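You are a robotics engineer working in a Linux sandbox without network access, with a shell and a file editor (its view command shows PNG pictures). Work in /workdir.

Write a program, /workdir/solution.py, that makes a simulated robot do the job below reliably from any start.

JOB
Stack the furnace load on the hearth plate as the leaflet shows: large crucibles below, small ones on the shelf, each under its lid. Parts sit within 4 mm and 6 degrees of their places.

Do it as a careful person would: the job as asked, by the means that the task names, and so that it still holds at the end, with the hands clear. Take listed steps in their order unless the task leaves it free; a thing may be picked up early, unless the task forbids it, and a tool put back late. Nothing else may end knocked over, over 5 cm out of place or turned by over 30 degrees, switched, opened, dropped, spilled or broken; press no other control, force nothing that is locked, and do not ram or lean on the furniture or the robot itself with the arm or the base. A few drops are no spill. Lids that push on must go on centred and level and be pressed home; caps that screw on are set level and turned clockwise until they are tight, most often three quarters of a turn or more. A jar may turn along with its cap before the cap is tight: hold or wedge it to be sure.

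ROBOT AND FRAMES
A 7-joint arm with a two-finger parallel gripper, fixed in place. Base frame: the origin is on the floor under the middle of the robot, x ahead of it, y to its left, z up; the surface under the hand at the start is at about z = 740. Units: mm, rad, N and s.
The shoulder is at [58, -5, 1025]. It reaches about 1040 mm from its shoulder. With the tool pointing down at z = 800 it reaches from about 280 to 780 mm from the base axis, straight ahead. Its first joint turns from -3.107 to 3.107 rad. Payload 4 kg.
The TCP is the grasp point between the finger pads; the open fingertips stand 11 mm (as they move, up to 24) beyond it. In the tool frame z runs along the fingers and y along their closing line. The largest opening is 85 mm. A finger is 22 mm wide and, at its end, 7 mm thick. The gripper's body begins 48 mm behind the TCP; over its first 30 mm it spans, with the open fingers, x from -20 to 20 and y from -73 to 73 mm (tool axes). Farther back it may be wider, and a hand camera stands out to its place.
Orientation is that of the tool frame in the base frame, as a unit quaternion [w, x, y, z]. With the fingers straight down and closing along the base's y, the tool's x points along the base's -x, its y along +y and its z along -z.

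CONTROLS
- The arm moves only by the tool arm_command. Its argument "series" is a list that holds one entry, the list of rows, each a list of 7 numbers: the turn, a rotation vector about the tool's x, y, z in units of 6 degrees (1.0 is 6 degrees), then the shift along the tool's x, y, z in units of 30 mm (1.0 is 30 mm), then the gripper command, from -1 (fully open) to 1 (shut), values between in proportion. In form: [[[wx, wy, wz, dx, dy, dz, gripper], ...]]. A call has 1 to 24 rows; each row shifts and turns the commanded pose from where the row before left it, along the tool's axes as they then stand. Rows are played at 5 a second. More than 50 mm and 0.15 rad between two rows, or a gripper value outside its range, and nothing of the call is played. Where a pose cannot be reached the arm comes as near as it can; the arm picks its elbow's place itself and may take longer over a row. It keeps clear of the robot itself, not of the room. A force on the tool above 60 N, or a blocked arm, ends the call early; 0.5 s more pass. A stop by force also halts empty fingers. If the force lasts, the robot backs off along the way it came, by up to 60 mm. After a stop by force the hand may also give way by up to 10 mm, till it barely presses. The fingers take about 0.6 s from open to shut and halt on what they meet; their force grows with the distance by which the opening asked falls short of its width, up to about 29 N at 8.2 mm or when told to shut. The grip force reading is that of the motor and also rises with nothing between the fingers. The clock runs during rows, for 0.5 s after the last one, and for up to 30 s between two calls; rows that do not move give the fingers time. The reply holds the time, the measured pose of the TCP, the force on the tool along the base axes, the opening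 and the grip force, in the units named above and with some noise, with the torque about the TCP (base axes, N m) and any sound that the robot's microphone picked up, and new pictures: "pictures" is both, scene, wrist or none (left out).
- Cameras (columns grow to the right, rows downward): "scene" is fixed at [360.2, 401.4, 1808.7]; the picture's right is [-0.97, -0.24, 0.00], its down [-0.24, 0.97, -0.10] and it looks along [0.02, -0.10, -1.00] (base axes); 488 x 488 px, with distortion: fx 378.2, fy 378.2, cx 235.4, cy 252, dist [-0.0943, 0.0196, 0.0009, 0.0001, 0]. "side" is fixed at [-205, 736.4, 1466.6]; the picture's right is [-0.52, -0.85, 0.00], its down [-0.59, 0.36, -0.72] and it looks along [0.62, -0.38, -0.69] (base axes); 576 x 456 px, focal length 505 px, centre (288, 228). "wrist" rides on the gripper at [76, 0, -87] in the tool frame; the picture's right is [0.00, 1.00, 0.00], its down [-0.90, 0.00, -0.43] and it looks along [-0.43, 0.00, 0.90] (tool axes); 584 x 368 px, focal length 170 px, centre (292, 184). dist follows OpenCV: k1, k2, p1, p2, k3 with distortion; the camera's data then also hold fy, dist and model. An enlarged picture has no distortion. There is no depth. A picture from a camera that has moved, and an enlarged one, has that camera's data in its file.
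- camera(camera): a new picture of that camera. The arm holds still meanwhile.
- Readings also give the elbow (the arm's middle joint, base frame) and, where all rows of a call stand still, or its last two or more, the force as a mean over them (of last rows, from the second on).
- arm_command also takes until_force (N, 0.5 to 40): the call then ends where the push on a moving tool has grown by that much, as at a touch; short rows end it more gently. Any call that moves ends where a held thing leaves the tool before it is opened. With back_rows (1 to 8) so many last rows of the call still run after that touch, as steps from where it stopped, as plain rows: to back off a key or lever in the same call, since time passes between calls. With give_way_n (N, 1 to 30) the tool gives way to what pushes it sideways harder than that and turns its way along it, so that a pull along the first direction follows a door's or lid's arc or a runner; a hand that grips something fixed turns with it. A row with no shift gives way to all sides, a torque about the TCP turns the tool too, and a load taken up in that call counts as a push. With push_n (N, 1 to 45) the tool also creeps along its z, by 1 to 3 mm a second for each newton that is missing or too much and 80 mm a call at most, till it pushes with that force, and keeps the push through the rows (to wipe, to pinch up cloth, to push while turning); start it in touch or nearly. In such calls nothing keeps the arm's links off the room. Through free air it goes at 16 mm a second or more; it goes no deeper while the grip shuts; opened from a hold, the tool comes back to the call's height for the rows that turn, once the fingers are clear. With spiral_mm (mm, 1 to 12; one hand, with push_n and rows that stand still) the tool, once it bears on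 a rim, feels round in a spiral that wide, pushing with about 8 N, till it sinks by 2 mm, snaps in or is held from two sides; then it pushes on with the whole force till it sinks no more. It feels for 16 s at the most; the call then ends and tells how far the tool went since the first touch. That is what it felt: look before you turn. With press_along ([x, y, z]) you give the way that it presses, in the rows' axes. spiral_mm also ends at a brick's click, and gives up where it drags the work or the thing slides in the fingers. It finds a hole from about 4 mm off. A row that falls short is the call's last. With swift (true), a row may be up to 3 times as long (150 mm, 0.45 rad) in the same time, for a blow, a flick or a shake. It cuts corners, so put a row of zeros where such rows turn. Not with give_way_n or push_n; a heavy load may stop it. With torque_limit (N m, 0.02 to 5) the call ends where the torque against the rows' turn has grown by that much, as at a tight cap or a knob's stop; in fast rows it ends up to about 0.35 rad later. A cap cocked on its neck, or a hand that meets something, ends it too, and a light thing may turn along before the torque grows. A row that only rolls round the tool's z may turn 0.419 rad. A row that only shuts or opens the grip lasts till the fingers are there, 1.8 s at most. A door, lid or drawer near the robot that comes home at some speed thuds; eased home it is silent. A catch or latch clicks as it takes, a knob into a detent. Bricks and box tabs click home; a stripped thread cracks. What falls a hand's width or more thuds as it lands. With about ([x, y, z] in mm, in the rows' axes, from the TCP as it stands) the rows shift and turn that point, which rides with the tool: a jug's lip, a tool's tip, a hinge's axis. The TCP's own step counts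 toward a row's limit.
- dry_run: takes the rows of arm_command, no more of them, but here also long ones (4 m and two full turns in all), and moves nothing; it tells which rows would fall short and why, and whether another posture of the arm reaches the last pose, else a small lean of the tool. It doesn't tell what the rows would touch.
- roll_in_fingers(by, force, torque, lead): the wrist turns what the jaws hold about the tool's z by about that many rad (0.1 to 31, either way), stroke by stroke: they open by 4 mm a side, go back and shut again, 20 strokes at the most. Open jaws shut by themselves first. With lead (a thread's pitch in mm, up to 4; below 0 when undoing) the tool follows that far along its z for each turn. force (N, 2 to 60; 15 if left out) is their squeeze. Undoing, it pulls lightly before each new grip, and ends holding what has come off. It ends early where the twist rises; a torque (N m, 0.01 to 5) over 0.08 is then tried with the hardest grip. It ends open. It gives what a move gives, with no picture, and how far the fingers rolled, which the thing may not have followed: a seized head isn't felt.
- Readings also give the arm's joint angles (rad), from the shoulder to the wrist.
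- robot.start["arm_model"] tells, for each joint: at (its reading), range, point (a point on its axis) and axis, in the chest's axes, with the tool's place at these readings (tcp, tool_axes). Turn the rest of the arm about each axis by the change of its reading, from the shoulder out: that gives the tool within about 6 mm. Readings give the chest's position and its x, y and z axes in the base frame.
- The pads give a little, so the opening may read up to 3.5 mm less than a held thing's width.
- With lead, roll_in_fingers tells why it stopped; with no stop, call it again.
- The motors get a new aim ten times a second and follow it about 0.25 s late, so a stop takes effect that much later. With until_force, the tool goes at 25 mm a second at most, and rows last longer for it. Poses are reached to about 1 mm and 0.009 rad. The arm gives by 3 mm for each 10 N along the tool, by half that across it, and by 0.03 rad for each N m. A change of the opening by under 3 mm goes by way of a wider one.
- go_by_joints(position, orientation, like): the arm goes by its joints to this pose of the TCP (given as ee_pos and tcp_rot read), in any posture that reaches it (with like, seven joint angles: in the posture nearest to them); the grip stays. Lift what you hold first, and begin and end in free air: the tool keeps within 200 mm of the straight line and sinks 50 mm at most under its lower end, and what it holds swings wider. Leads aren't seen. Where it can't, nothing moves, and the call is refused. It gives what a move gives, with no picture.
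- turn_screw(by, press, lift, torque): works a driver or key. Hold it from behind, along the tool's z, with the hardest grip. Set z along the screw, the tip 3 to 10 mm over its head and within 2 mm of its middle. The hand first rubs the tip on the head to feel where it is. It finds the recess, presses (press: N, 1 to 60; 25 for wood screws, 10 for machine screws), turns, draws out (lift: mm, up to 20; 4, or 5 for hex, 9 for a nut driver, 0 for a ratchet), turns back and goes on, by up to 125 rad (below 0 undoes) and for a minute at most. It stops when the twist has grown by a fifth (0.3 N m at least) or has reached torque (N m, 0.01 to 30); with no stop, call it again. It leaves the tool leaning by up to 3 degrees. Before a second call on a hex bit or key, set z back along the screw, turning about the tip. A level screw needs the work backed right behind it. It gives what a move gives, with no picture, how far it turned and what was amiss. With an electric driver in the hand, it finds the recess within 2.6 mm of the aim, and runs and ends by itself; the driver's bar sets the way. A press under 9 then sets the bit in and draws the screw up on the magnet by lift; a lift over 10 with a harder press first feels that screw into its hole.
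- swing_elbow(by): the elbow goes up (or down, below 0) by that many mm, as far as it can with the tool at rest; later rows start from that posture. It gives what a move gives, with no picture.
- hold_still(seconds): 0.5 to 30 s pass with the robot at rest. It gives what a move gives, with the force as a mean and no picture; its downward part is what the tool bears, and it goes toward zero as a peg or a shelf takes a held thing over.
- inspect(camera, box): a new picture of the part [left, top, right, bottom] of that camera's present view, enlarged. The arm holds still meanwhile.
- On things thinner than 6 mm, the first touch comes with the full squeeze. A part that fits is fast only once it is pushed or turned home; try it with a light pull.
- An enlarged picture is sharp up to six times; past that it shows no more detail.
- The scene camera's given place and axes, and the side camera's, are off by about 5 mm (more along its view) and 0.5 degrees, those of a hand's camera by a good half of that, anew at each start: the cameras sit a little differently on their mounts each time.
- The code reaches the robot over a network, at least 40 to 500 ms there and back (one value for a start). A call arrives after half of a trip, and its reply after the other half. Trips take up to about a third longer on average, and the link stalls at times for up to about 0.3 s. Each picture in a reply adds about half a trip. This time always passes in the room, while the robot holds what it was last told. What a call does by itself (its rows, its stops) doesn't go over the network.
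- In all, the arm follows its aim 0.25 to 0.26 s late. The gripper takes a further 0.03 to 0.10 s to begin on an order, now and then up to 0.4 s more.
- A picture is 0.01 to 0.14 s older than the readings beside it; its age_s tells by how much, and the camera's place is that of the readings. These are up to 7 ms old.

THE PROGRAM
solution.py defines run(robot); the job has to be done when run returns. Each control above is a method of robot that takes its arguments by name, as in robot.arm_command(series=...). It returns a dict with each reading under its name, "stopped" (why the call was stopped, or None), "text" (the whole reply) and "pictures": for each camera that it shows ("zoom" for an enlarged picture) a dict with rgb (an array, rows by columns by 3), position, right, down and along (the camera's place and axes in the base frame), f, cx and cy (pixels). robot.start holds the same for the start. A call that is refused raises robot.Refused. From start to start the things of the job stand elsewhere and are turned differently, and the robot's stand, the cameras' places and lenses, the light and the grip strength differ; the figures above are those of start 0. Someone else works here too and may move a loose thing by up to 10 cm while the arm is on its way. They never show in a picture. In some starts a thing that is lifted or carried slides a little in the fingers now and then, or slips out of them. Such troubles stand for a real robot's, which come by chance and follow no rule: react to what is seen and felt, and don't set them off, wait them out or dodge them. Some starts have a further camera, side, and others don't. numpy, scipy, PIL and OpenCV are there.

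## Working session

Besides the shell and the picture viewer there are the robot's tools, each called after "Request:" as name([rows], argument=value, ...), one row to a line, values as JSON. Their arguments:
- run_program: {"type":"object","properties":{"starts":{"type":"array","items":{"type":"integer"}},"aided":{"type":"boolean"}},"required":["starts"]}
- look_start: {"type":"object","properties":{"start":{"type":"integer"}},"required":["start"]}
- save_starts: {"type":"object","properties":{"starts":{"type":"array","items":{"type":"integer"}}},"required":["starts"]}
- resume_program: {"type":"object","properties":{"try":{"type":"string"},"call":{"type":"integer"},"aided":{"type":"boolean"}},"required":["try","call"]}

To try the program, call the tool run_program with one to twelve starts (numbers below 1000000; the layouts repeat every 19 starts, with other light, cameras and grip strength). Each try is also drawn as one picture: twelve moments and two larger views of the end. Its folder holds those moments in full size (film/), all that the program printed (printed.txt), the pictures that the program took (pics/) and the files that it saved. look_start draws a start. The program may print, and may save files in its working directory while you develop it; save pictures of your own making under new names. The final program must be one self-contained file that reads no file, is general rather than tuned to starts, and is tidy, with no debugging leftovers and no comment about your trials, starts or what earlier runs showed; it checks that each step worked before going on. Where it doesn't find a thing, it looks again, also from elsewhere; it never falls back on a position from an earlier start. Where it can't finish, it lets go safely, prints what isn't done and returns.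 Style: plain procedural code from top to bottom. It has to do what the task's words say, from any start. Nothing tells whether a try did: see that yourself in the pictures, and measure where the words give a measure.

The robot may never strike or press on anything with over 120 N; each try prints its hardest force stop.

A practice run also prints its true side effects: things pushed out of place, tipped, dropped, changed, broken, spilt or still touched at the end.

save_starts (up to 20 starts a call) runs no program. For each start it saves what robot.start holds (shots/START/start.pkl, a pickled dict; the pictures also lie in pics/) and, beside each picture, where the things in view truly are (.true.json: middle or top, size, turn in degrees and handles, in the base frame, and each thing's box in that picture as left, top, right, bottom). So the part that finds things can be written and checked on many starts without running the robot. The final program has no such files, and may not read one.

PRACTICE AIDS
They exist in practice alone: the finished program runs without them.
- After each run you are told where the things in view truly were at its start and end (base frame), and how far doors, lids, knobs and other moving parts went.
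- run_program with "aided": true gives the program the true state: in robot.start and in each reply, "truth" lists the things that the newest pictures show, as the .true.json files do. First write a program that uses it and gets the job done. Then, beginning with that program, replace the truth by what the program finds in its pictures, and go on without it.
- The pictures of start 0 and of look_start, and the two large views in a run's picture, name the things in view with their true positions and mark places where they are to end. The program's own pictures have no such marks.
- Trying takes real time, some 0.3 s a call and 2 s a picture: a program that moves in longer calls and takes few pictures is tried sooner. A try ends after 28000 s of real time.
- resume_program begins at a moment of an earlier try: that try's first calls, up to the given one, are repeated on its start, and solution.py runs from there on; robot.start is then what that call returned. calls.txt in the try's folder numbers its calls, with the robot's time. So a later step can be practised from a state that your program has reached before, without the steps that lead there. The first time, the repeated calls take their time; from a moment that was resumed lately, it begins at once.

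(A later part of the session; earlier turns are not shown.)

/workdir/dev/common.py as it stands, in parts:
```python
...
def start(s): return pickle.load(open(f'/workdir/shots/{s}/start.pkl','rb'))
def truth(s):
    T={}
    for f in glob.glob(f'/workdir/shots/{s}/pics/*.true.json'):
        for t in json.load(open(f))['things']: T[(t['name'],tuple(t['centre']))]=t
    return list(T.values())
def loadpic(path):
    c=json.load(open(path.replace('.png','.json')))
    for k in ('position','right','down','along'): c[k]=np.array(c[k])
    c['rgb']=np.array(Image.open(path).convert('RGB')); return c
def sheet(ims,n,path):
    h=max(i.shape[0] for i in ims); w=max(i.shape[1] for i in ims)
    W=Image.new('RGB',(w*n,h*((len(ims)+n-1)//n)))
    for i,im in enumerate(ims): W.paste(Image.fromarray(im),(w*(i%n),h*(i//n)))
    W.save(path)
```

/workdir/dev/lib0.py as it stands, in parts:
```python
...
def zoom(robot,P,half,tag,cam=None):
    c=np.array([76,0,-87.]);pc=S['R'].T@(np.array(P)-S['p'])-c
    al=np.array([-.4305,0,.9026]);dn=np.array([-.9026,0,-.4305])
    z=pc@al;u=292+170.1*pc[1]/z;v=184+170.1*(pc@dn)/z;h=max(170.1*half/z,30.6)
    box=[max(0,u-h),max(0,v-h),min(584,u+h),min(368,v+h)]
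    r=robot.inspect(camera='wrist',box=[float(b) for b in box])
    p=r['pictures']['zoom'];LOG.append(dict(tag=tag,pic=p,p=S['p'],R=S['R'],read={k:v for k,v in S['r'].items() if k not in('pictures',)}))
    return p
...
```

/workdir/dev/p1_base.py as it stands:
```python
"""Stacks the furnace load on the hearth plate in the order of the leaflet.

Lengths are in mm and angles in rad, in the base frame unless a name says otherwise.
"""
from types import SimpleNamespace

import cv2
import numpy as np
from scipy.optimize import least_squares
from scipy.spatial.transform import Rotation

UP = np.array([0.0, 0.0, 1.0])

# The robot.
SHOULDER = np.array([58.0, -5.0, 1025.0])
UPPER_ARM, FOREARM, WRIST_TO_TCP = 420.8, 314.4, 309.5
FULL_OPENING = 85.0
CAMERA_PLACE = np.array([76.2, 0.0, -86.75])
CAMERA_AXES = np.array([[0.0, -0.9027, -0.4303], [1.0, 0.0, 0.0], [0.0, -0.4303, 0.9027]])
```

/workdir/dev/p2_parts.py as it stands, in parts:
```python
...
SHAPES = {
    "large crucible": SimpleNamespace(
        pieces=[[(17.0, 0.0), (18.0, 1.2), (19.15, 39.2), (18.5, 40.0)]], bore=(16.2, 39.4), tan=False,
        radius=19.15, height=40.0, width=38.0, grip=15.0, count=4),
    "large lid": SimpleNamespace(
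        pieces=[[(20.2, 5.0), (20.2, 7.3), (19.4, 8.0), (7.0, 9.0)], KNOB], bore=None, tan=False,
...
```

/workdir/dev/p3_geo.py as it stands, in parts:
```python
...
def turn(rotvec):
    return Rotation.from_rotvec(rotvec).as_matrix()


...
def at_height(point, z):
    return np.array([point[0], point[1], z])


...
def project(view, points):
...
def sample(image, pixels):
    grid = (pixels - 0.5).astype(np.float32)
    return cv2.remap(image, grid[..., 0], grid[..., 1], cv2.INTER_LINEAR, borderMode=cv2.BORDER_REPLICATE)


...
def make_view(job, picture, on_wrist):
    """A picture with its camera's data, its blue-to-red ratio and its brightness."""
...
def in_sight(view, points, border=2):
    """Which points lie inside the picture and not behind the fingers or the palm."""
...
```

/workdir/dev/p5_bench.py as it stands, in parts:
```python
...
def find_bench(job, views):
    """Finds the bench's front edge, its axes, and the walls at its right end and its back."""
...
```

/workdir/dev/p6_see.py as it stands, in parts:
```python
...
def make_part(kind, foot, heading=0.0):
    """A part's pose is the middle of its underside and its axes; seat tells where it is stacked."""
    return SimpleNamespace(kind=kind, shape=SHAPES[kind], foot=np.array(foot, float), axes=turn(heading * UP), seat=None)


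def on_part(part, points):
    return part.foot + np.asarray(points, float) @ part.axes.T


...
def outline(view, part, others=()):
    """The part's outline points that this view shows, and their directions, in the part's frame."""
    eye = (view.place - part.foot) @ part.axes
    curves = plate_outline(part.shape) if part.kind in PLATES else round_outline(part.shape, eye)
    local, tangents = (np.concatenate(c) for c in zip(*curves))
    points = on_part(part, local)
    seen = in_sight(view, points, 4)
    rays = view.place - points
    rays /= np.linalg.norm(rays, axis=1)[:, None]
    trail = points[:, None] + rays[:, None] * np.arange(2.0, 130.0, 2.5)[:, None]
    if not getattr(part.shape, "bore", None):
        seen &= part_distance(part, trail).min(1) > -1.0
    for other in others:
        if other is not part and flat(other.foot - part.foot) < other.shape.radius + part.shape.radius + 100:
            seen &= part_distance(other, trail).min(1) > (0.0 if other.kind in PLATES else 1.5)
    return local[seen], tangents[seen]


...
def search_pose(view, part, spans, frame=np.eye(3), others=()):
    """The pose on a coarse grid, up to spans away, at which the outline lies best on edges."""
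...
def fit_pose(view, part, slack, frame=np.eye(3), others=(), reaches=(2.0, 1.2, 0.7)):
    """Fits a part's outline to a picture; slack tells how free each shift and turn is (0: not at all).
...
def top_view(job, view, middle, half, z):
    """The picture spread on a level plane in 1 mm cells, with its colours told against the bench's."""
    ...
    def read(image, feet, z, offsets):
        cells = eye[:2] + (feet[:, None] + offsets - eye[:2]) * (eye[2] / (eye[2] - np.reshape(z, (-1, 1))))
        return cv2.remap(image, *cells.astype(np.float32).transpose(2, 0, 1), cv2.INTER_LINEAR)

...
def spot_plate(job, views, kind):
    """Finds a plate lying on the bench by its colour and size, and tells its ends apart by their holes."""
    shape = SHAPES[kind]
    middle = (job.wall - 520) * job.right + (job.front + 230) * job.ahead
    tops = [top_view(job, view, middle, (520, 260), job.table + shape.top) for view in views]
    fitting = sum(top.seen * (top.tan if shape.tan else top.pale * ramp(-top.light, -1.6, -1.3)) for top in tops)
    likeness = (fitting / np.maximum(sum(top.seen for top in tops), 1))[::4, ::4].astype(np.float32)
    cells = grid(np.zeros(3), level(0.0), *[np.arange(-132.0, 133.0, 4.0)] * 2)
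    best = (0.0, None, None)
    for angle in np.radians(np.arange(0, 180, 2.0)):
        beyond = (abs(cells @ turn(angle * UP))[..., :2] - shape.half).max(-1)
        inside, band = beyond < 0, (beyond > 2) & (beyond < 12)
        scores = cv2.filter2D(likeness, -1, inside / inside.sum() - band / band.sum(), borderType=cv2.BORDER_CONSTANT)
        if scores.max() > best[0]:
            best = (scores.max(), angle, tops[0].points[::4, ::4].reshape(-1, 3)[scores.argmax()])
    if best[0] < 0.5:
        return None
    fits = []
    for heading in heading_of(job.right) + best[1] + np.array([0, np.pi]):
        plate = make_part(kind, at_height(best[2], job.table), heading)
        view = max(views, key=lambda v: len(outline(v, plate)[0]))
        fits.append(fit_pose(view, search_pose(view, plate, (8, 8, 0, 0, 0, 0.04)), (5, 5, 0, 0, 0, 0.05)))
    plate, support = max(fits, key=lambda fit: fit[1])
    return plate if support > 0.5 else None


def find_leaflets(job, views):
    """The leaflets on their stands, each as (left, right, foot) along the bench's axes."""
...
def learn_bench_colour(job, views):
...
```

View /tmp/a.png

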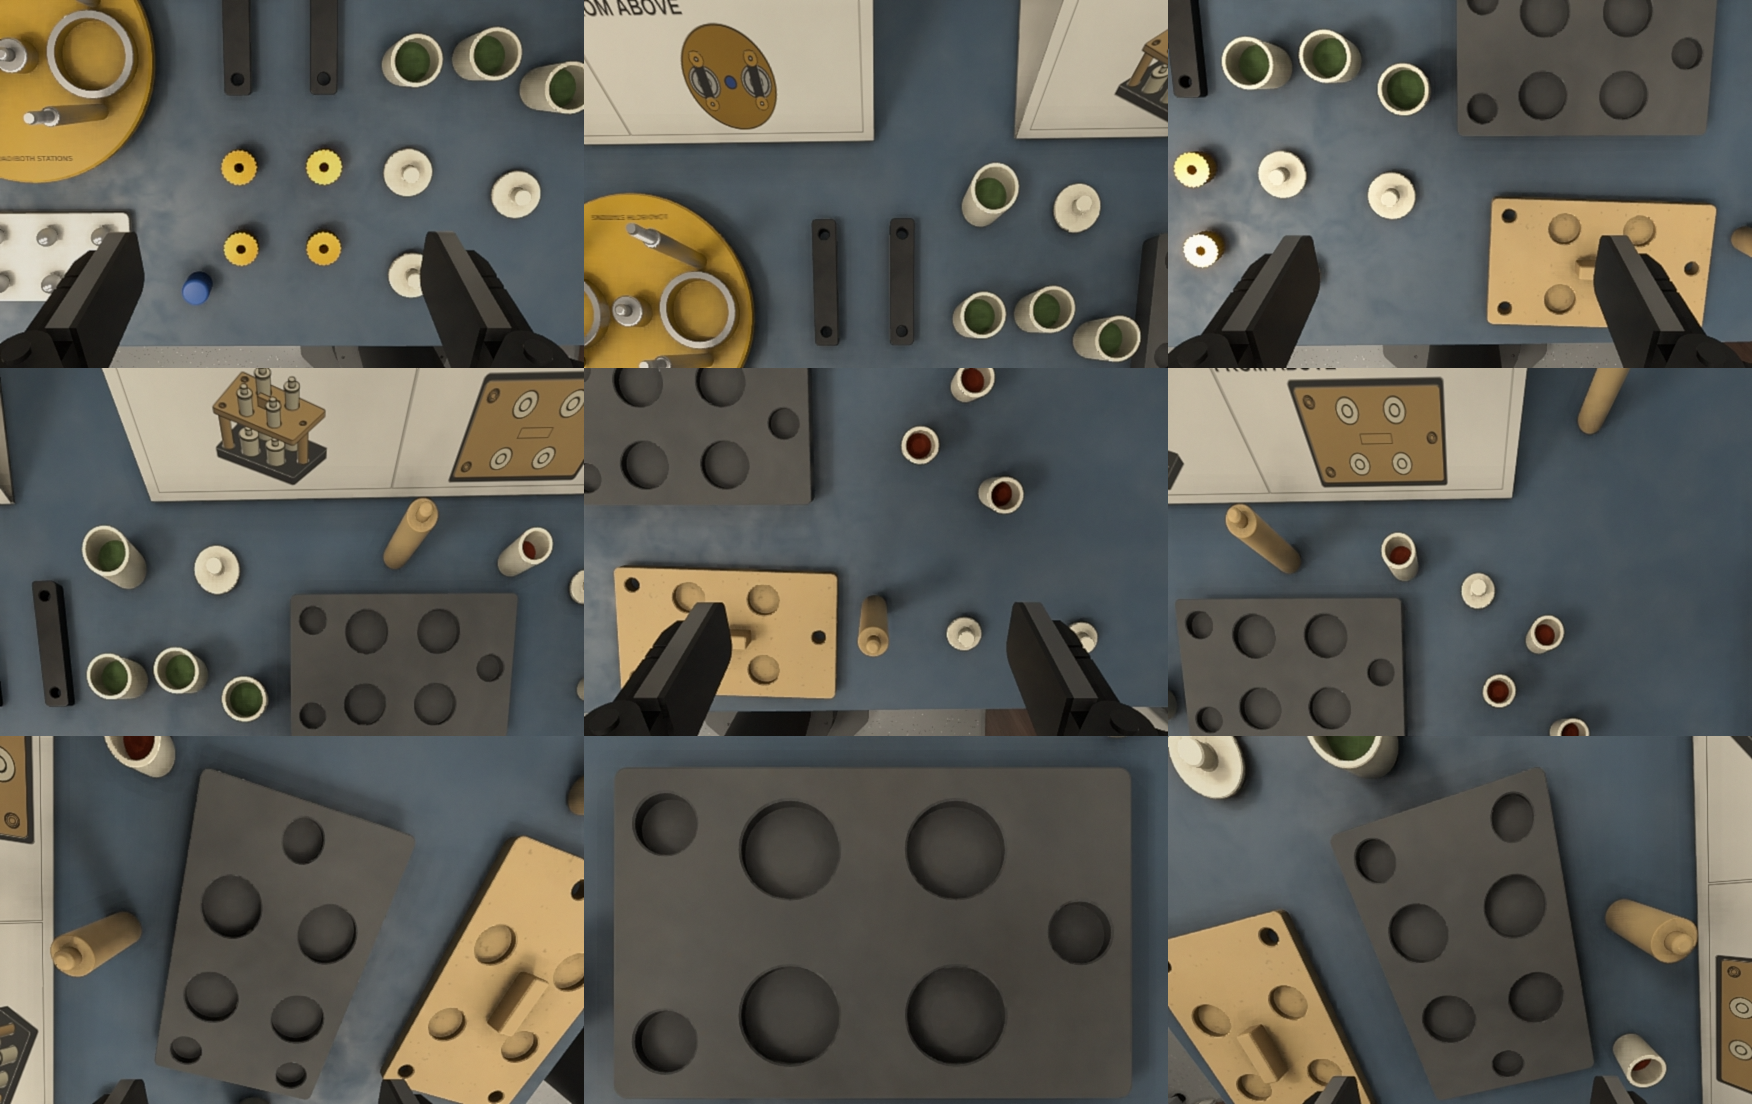

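```bash
cd /workdir/dev; cat > t4.py <<'EOF'
import sys,glob,time,json
exec(''.join(open(f).read() for f in ('p1_base.py','p2_parts.py','p3_geo.py','p4_move.py','p5_bench.py','p6_see.py')))
import common
np.set_printoptions(precision=2,suppress=True,linewidth=160)
ims=[]
for s in map(int,sys.argv[1:]):
    st=common.start(s);T=common.truth(s)
    job=SimpleNamespace(mount=np.zeros(6),table=740.0,opening=85,parts=[])
    first=[make_view(job,p,k=='wrist') for k,p in st['pictures'].items()]
    views=[make_view(job,common.loadpic(f),True) for f in sorted(glob.glob(f'../runs/005_start{s}/pics/*zoom.png'))]
    find_bench(job,first[:2]);learn_bench_colour(job,views[:6]);find_leaflets(job,views[:6]+first[:2])
    middle = (job.wall - 520) * job.right + (job.front + 230) * job.ahead
    tops = [top_view(job, view, middle, (520, 300), job.table + 12) for view in views[:6]]
    n=np.maximum(sum(t.seen for t in tops),1)
    im=np.stack([sum(t.seen*getattr(t,k) for t in tops)/n for k in ('tan','white','pale')],-1)
    im[...,2]=im[...,2]*.6+.2*(sum(t.seen for t in tops)>0)
    ims.append((im[::-1]*255).astype(np.uint8))
    tr=[x for x in T if x['name']=='furnace shelf'][0]
    p=make_part('shelf',at_height(tr['centre'],740),np.radians(tr['yaw']))
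    for v in views:
        P=on_part(p,[[-70,0,12],[70,-30,12],[70,30,12],[0,40,12]])[None]
        ok=in_sight(v,P)
        if ok.any(): print(s,(sample(v.blue,project(v,P))-job.bench_blue)[ok],(sample(v.light,project(v,P))/job.bench_light)[ok])
common.sheet(ims,2,'/tmp/a.png')
EOF
python3 t4.py 9 5 1 17
```

```text
9 [-0.68 -0.72 -0.71] [1.96 1.98 1.9 ]
9 [-0.68 -0.7 ] [1.83 1.84]
9 [-0.68 -0.69 -0.69] [1.95 1.98 1.91]
9 [-0.69 -0.71] [1.84 1.69]
5 [-0.7] [1.87]
5 [-0.67 -0.69 -0.71 -0.69] [2.   1.77 1.74 1.84]
5 [-0.68] [1.86]
5 [-0.69 -0.68 -0.7  -0.69] [1.79 1.76 1.77 1.73]
5 [-0.68 -0.71 -0.7 ] [1.95 1.76 1.82]
1 [-0.69 -0.69 -0.72 -0.7 ] [1.88 1.67 1.64 1.74]
1 [-0.69] [1.95]
1 [-0.69 -0.7  -0.69] [1.79 1.84 1.78]
1 [-0.69 -0.72] [1.61 1.47]
17 [-0.67] [1.74]
17 [-0.64 -0.68 -0.7  -0.68] [1.88 1.61 1.58 1.75]
17 [-0.66] [1.87]
17 [-0.67 -0.69 -0.68] [1.66 1.65 1.71]
17 [-0.61 -0.68 -0.69 -0.64] [1.93 1.81 1.82 1.91]
```

View /tmp/a.png

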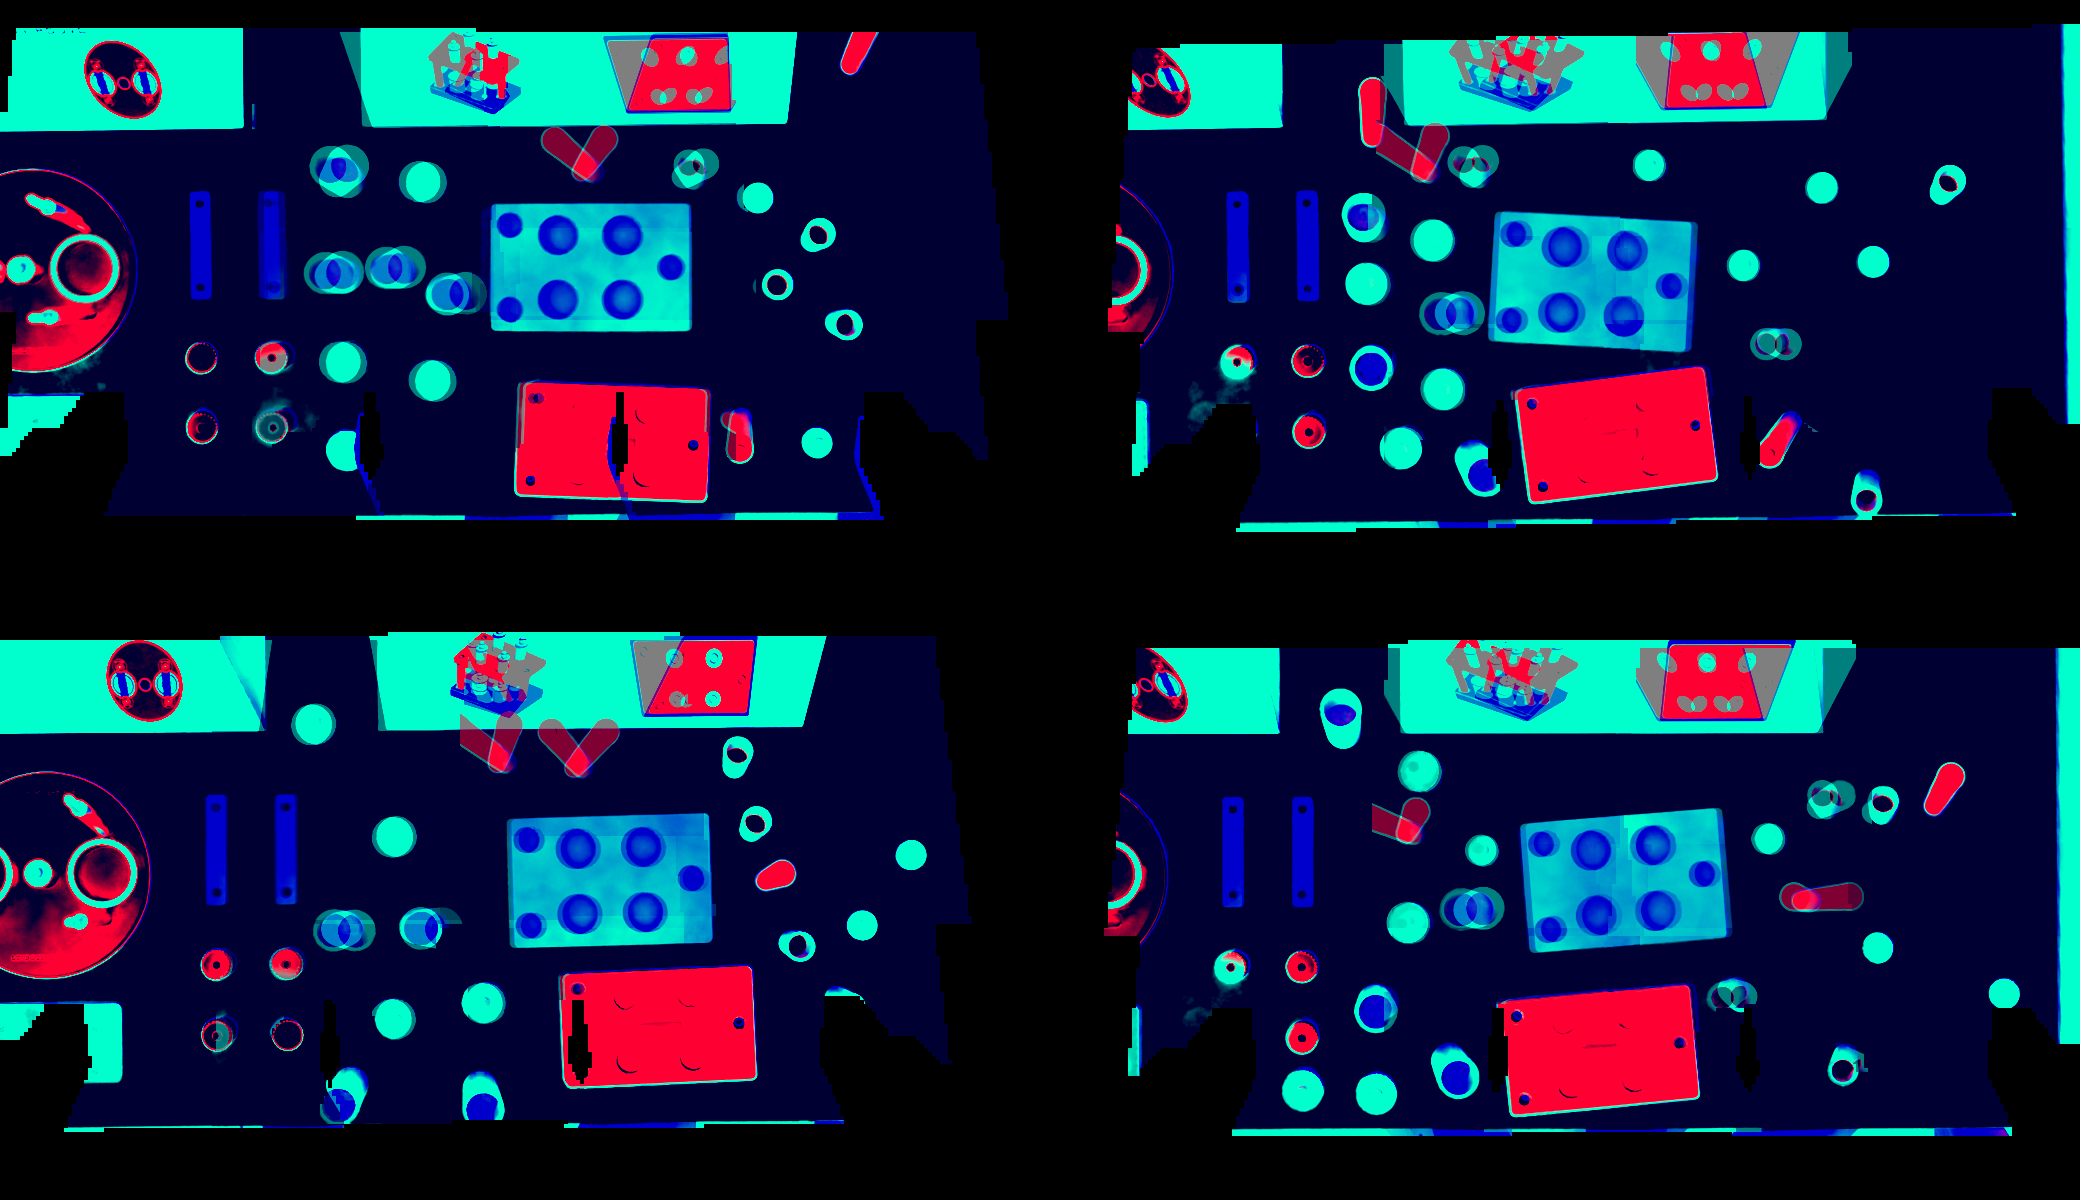

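```bash
cd /workdir/dev; cat > t5.py <<'EOF'
import sys,glob,time,json
exec(''.join(open(f).read() for f in ('p1_base.py','p2_parts.py','p3_geo.py','p4_move.py','p5_bench.py','p6_see.py')))
import common
np.set_printoptions(precision=2,suppress=True,linewidth=160)
def draw(view,parts,k=2):
    im=cv2.resize(view.rgb.astype(np.uint8),None,fx=k,fy=k,interpolation=cv2.INTER_CUBIC)
    for p in parts:
        l,_=outline(view,p,parts)
        for x,y in project(view,on_part(p,l))*k: cv2.circle(im,(int(x),int(y)),1,(255,0,255),-1)
    return im
ims=[]
for s in map(int,sys.argv[1:]):
    st=common.start(s);T=common.truth(s)
    job=SimpleNamespace(mount=np.zeros(6),table=740.0,opening=85,parts=[])
    views=[make_view(job,common.loadpic(f),True) for f in sorted(glob.glob(f'../runs/005_start{s}/pics/*zoom.png'))]
    tr=[x for x in T if x['name']=='furnace shelf'][0]
    p=make_part('shelf',at_height(tr['centre'],740),np.radians(tr['yaw']))
    v=max(views[:6], key=lambda v: len(outline(v, p)[0]))
    q=search_pose(v, p, (8, 8, 0, 0, 0, 0.04))
    r,sup=fit_pose(v,q,(5, 5, 0, 0, 0, 0.05))
    r2,sup2=fit_pose(v,q,(5, 5, 5, 0, 0, 0.05))
    print(s,q.foot-p.foot,r.foot-p.foot,sup,r2.foot-p.foot,sup2)
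    ims+= [draw(v,[p]),draw(v,[r])]
common.sheet(ims,2,'/tmp/a.png')
EOF
python3 t5.py 9 5
```

```text
9 [ 0.   -2.67  0.  ] [-0.73 -2.93  0.  ] 0.43983402489626555 [-3.53 -3.05 -6.94] 1.0
5 [ 0.89 -0.89  0.  ] [ 0.82 -0.74  0.  ] 1.0 [ 0.64 -0.87 -0.56] 1.0
```

View /tmp/a.png

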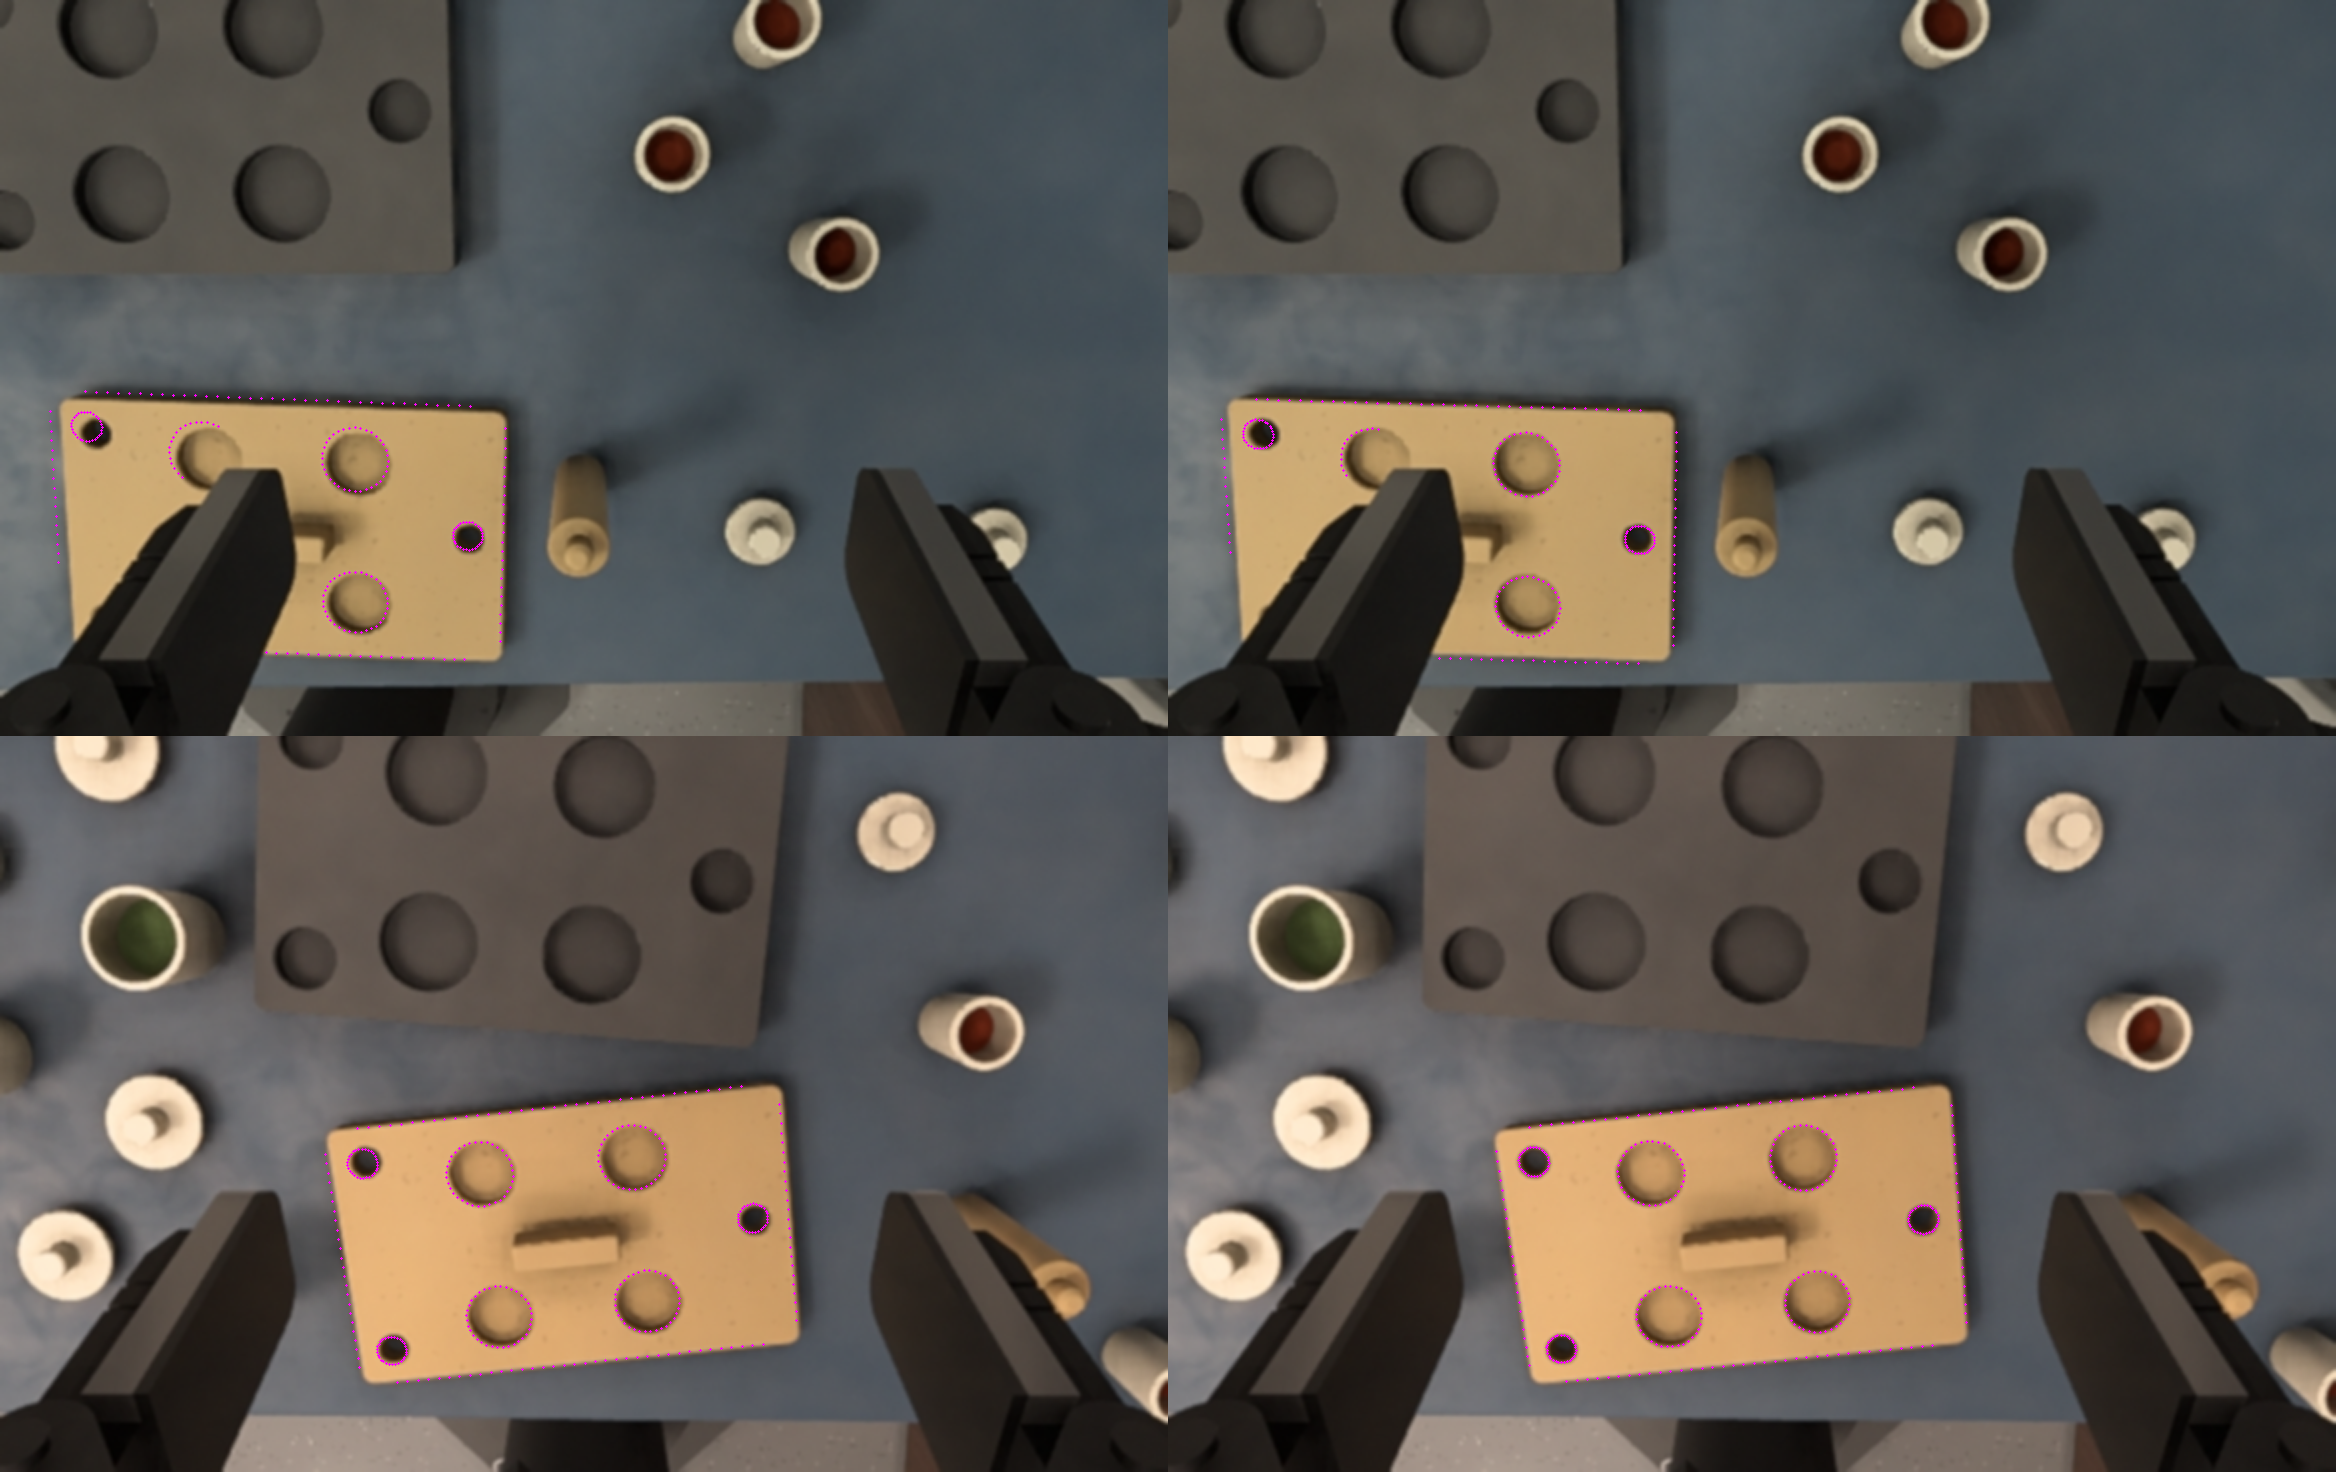

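```bash
cd /workdir/dev; python3 - <<'EOF'
s=open('p6_see.py').read()
s=s.replace("fits.append(fit_pose(view, search_pose(view, plate, (8, 8, 0, 0, 0, 0.04)), (5, 5, 0, 0, 0, 0.05)))","fits.append(fit_pose(view, search_pose(view, plate, (8, 8, 0, 0, 0, 0.04)), (5, 5, 5, 0, 0, 0.05), reaches=(3, 2, 1.2)))")
s=s.replace("    return plate if support > 0.5 else None","    plate.foot[2] = job.table\n    return plate if support > 0.6 else None")
open('p6_see.py','w').write(s)
EOF
python3 t3.py 9 5 1 3 7 14 17
```

```text
start 9 colour 0.14 84 leaflets [[-1400.  -797.   412.]
 [ -674.  -245.   412.]] 0.6
   hearth plate (array([-3.91, -2.46]), np.float64(0.6)) 1.6
   shelf (array([-3.55, -3.06]), np.float64(0.3)) 2.3
   calib 3.511 [ 3.1  -3.   -5.94  2.63 -5.73  0.67] [ 0.36 -0.12  0.29] 0.4 4.6
   large crucible 4 [1.0, 1.0, 0.84, 0.74]e1.9 [0.97, 0.97, 0.88, 0.85]e2.1 [0.46, 0.88, 0.99, 1.0]e1.1 [1.0, 0.82]e0.9
   large lid 3 [1.0, 1.0]e1.2 [1.0, 0.55]e1.8 [1.0, 1.0]e0.3
   prop 3 [0.82, 0.54]e1.9 [0.58]e1.2 [0.5]?(-341,130)
   small crucible 4 [0.99, 0.91]?(-347,363) [1.0, 1.0]e0.8 [0.99]?(-197,210) [0.83, 1.0]e0.6
   small lid 4 [0.52]?(-696,76) [0.45]?(-622,354) [1.0]?(-221,87) [1.0]e0.3
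7.0
start 5 colour 0.08 89 leaflets [[-1400.  -803.   409.]
 [ -677.  -257.   415.]] 0.5
   hearth plate (array([-0.08, -1.14]), np.float64(0.3)) 1.3
   shelf (array([ 0.65, -0.87]), np.float64(-0.5)) 1.9
   calib 0.803 [ 1.05 -1.68  0.3  -2.04 -4.43  0.04] [ 0.21 -0.03 -0.07] 0.2 4.1
   large crucible 4 [1.0]e0.6 [1.0, 0.93, 0.62, 0.54]e1.0 [0.71]e0.4 [1.0]e2.0
   large lid 4 [1.0]e0.7 [1.0, 1.0]e1.1 [0.93]e1.2 [1.0, 0.79]e1.1
   prop 3 [0.88]e2.5 [0.86]e2.3 [0.65]?(-391,151)
   small crucible 4 [1.0, 0.76]?(-606,359) [0.97, 0.73]e0.7 [0.55]e0.3 [1.0]?(-136,342)
   small lid 7 [0.53]?(-648,284) [0.45]?(-645,142) [0.45]?(-718,241) [1.0, 1.0, 0.96, 0.96]e1.2 [1.0, 1.0]?(-258,344) [1.0, 0.62]?(-433,367) [0.84, 1.0, 1.0]?(-207,269)
6.7
start 1 colour 0.2 95 leaflets [[-1400.  -788.   403.]
 [ -656.  -218.   409.]] 0.4
   hearth plate (array([-0.47, -0.2 ]), np.float64(0.1)) 1.2
   shelf (array([-0.33,  0.19]), np.float64(0.1)) 1.8Traceback (most recent call last):
  File "/workdir/dev/t3.py", line 20, in <module>
    r=calibrate(job,views)
  File "<string>", line 479, in calibrate
    return func(*args, **kwargs)
    vector_fun = VectorFunction(
        fun_wrapped,
    ...<6 lines>...
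        workers=workers
    )
    self._update_fun()
    ~~~~~~~~~~~~~~~~^^
    self.f = self.fun_wrapped(xp_copy(self.x))
             ~~~~~~~~~~~~~~~~^^^^^^^^^^^^^^^^^
    return np.atleast_1d(self.fun(x))
                         ~~~~~~~~^^^
    return self.f(x, *self.args, **self.kwargs)
           ~~~~~~^^^^^^^^^^^^^^^^^^^^^^^^^^^^^^
  File "<string>", line 479, in <lambda>
  File "<string>", line 476, in gaps
ValueError: need at least one array to concatenate
```

```bash
cd /workdir/dev; python3 - <<'EOF'
s=open('p6_see.py').read()
s=s.replace("""    return SimpleNamespace(kind=kind, shape=SHAPES[kind], foot=np.array(foot, float), axes=turn(heading * UP), seat=None)""","""    return SimpleNamespace(kind=kind, shape=SHAPES[kind], foot=np.array(foot, float), axes=turn(heading * UP),
                           seat=None, identity=object())""")
s=s.replace("if other is not part and flat","if other.identity is not part.identity and flat")
open('p6_see.py','w').write(s)
EOF
python3 t3.py 9 5 1 3 7 14 17
```

```text
start 9 colour 0.14 84 leaflets [[-1400.  -797.   412.]
 [ -674.  -245.   412.]] 0.5
   hearth plate (array([-3.91, -2.46]), np.float64(0.6)) 1.3
   shelf (array([-3.55, -3.06]), np.float64(0.3)) 1.9
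   calib 3.526 [ 3.09 -3.   -5.93  2.63 -5.7   0.68] [ 0.36 -0.13  0.29] 0.4 2.9
   large crucible 4 [1.0, 1.0, 0.84, 0.74]e1.9 [0.97, 0.97, 0.88, 0.85]e2.1 [0.46, 0.88, 0.99, 1.0]e1.1 [1.0, 0.82]e0.9
   large lid 3 [1.0, 1.0]e1.2 [1.0, 0.55]e1.8 [1.0, 1.0]e0.3
   prop 3 [0.82, 0.54]e1.9 [0.59]e1.2 [0.5]?(-341,130)
   small crucible 4 [0.99, 0.91]?(-347,363) [1.0, 1.0]e0.8 [0.99]?(-197,210) [0.83, 1.0]e0.6
   small lid 4 [0.52]?(-696,76) [0.45]?(-622,354) [1.0]?(-221,87) [1.0]e0.3
5.2
start 5 colour 0.08 89 leaflets [[-1400.  -803.   409.]
 [ -677.  -257.   415.]] 0.6
   hearth plate (array([-0.08, -1.14]), np.float64(0.3)) 1.3
   shelf (array([ 0.65, -0.87]), np.float64(-0.5)) 2.2
   calib 0.803 [ 1.05 -1.68  0.31 -2.04 -4.44  0.04] [ 0.21 -0.03 -0.07] 0.2 3.6
   large crucible 4 [1.0]e0.6 [1.0, 0.93, 0.62, 0.54]e1.0 [0.71]e0.4 [1.0]e2.0
   large lid 4 [1.0]e0.7 [1.0, 1.0]e1.1 [0.93]e1.2 [1.0, 0.78]e1.1
   prop 3 [0.88]e2.5 [0.86]e2.3 [0.65]?(-391,151)
   small crucible 4 [1.0, 0.76]?(-606,359) [0.97, 0.73]e0.7 [0.55]e0.3 [1.0]?(-136,342)
   small lid 7 [0.53]?(-648,284) [0.45]?(-645,142) [0.45]?(-718,241) [1.0, 1.0, 0.96, 0.96]e1.2 [1.0, 1.0]?(-258,344) [1.0, 0.62]?(-433,367) [0.84, 1.0, 1.0]?(-207,269)
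5.7
start 1 colour 0.2 95 leaflets [[-1400.  -788.   403.]
 [ -656.  -218.   409.]] 0.4
   hearth plate (array([-0.47, -0.2 ]), np.float64(0.1)) 1.1
   shelf (array([-0.33,  0.19]), np.float64(0.1)) 1.7
   calib 0.446 [-1.02  1.42 -1.39  1.94  1.09  0.66] [-1.12 -0.3   0.35] 0.1 2.7
   large crucible 2 [1.0]e0.9 [0.83, 0.92]e1.0
   large lid 4 [0.98]e0.9 [0.74]e3.1 [1.0, 1.0]e0.9 [0.88, 1.0]e1.8
   prop 4 [0.95, 0.89]e0.3 [0.5]?(-372,88) [0.62, 0.87]e0.9 [0.94]e0.6
   small crucible 4 [0.96]e1.8 [1.0]?(-288,303) [1.0]?(-305,368) [0.52]?(-935,111)
   small lid 4 [1.0, 1.0]?(-126,275) [1.0]?(-176,203) [0.52, 0.52]?(-643,288) [0.9, 0.65]?(-1006,256)
5.0
start 3 colour 0.28 98 leaflets [[-1400.  -794.   415.]
 [ -665.  -248.   412.]] 0.5
   hearth plate (array([-1.95,  1.4 ]), np.float64(-0.4)) 1.2
   shelf (array([-2.34,  1.43]), np.float64(-0.2)) 1.8
   calib 1.685 [ 2.19 -0.31 -1.55  0.46  1.31 -2.82] [ 0.2   0.06 -0.43] -0.2 2.9
   large crucible 4 [1.0, 1.0]e1.0 [0.92, 0.92]e0.9 [0.8]e1.2 [0.99]e0.3
   large lid 3 [1.0]e0.2 [0.95]e1.1 [1.0, 0.71]e1.1
   prop 6 [0.89, 0.85, 0.61, 0.7]e1.9 [0.6]e0.6 [0.49]?(-450,88) [0.48]?(-514,148) [0.77]e0.7 [0.53]?(-379,146)
   small crucible 4 [0.99, 0.97]e1.2 [0.76, 0.67]e1.8 [0.66]?(-209,64) [0.63]?(-270,44)
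   small lid 4 [1.0, 1.0]?(-221,151) [1.0, 1.0, 1.0, 1.0]?(-252,273) [1.0, 1.0]?(-281,131) [0.83, 1.0]e0.7
5.0
start 7 colour 0.18 124 leaflets [[-1400.  -785.   409.]
 [ -662.  -233.   421.]] 0.6
   hearth plate (array([-0.29,  2.92]), np.float64(-0.3)) 1.3
   shelf (array([-0.89,  3.86]), np.float64(-0.2)) 1.9
   calib 1.884 [ 1.77  1.92 -2.82  2.25  3.1  -3.54] [0.55 0.17 0.19] 0.0 3.0
   large crucible 4 [0.82, 0.63, 0.56]e1.1 [0.56]e1.3 [0.91, 0.61]e0.4 [0.57]e0.5
   large lid 1 [0.94]e2.1
   prop 3 [0.62, 0.84, 0.66, 0.55]e1.6 [0.88, 0.8]e1.8 [0.93]e2.0
   small crucible 2 [0.98]e0.9 [0.76]?(-272,157)
   small lid 5 [0.47]?(-1014,260) [0.99, 1.0]?(-105,253) [0.97]e1.3 [0.68, 0.96]?(-232,280) [0.78]?(-206,361)
5.0
start 14 colour 0.16 92 leaflets [[-1400.  -785.   409.]
 [ -674.  -248.   400.]] 0.4
   hearth plate (array([1.62, 1.64]), np.float64(0.0)) 1.1
   shelf (array([0.6 , 2.21]), np.float64(0.3)) 1.7
   calib 1.418 [ 0.52  2.22 -5.2  -1.49 -0.29 -0.22] [ 0.57 -0.06 -0.35] 0.0 2.6
   large crucible 4 [0.84, 0.97, 0.95, 0.89]e0.6 [0.72]e0.7 [1.0, 0.9]e1.1 [1.0, 0.79]e0.6
   large lid 4 [1.0, 1.0]e0.4 [0.76, 1.0, 0.76, 0.88]e0.4 [1.0, 1.0]e0.6 [0.49]e4.1
   prop 5 [0.53]?(-476,76) [0.83, 0.7]e2.0 [0.61]e1.1 [0.49]?(-385,74) [0.72]e1.1
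   small crucible 3 [0.99]e0.6 [0.82]?(-257,122) [0.45]?(-244,43)
   small lid 8 [0.52, 0.53]?(-696,278) [0.71]?(-1014,264) [0.59]?(-726,398) [0.51]?(-660,352) [1.0]?(-192,95) [1.0]e0.9 [1.0, 1.0]?(-86,232) [1.0, 1.0]?(-161,253)
4.5
start 17 colour 0.19 110 leaflets [[-1307.  -803.   409.]
 [ -674.  -260.   409.]] 0.4
   hearth plate (array([-0.67,  1.44]), np.float64(-0.3)) 1.1
   shelf (array([-0.47,  0.66]), np.float64(0.6)) 1.7
   calib 1.157 [0.09 0.63 1.08 6.17 1.74 3.35] [ 0.66  0.33 -0.92] -0.5 2.7
   large crucible 4 [0.98, 0.97, 0.61, 0.56]e0.3 [0.95]e0.5 [0.74]e0.4 [0.97]e0.9
   large lid 4 [1.0, 0.97, 0.48]e0.3 [0.82]e2.2 [0.56]e1.8 [1.0, 0.61]e1.1
   prop 4 [0.87]e1.4 [0.45]?(-482,68) [0.78, 0.66, 0.61]e0.3 [0.85]e1.6
   small crucible 4 [0.85]?(-346,139) [0.95, 0.84]?(-253,327) [0.59]e0.5 [0.99]e1.1
   small lid 5 [0.79, 1.0, 0.54, 0.81]?(-597,281) [0.45]?(-665,208) [1.0, 0.99]?(-310,293) [1.0]?(-74,135) [1.0]e0.7
4.7
```

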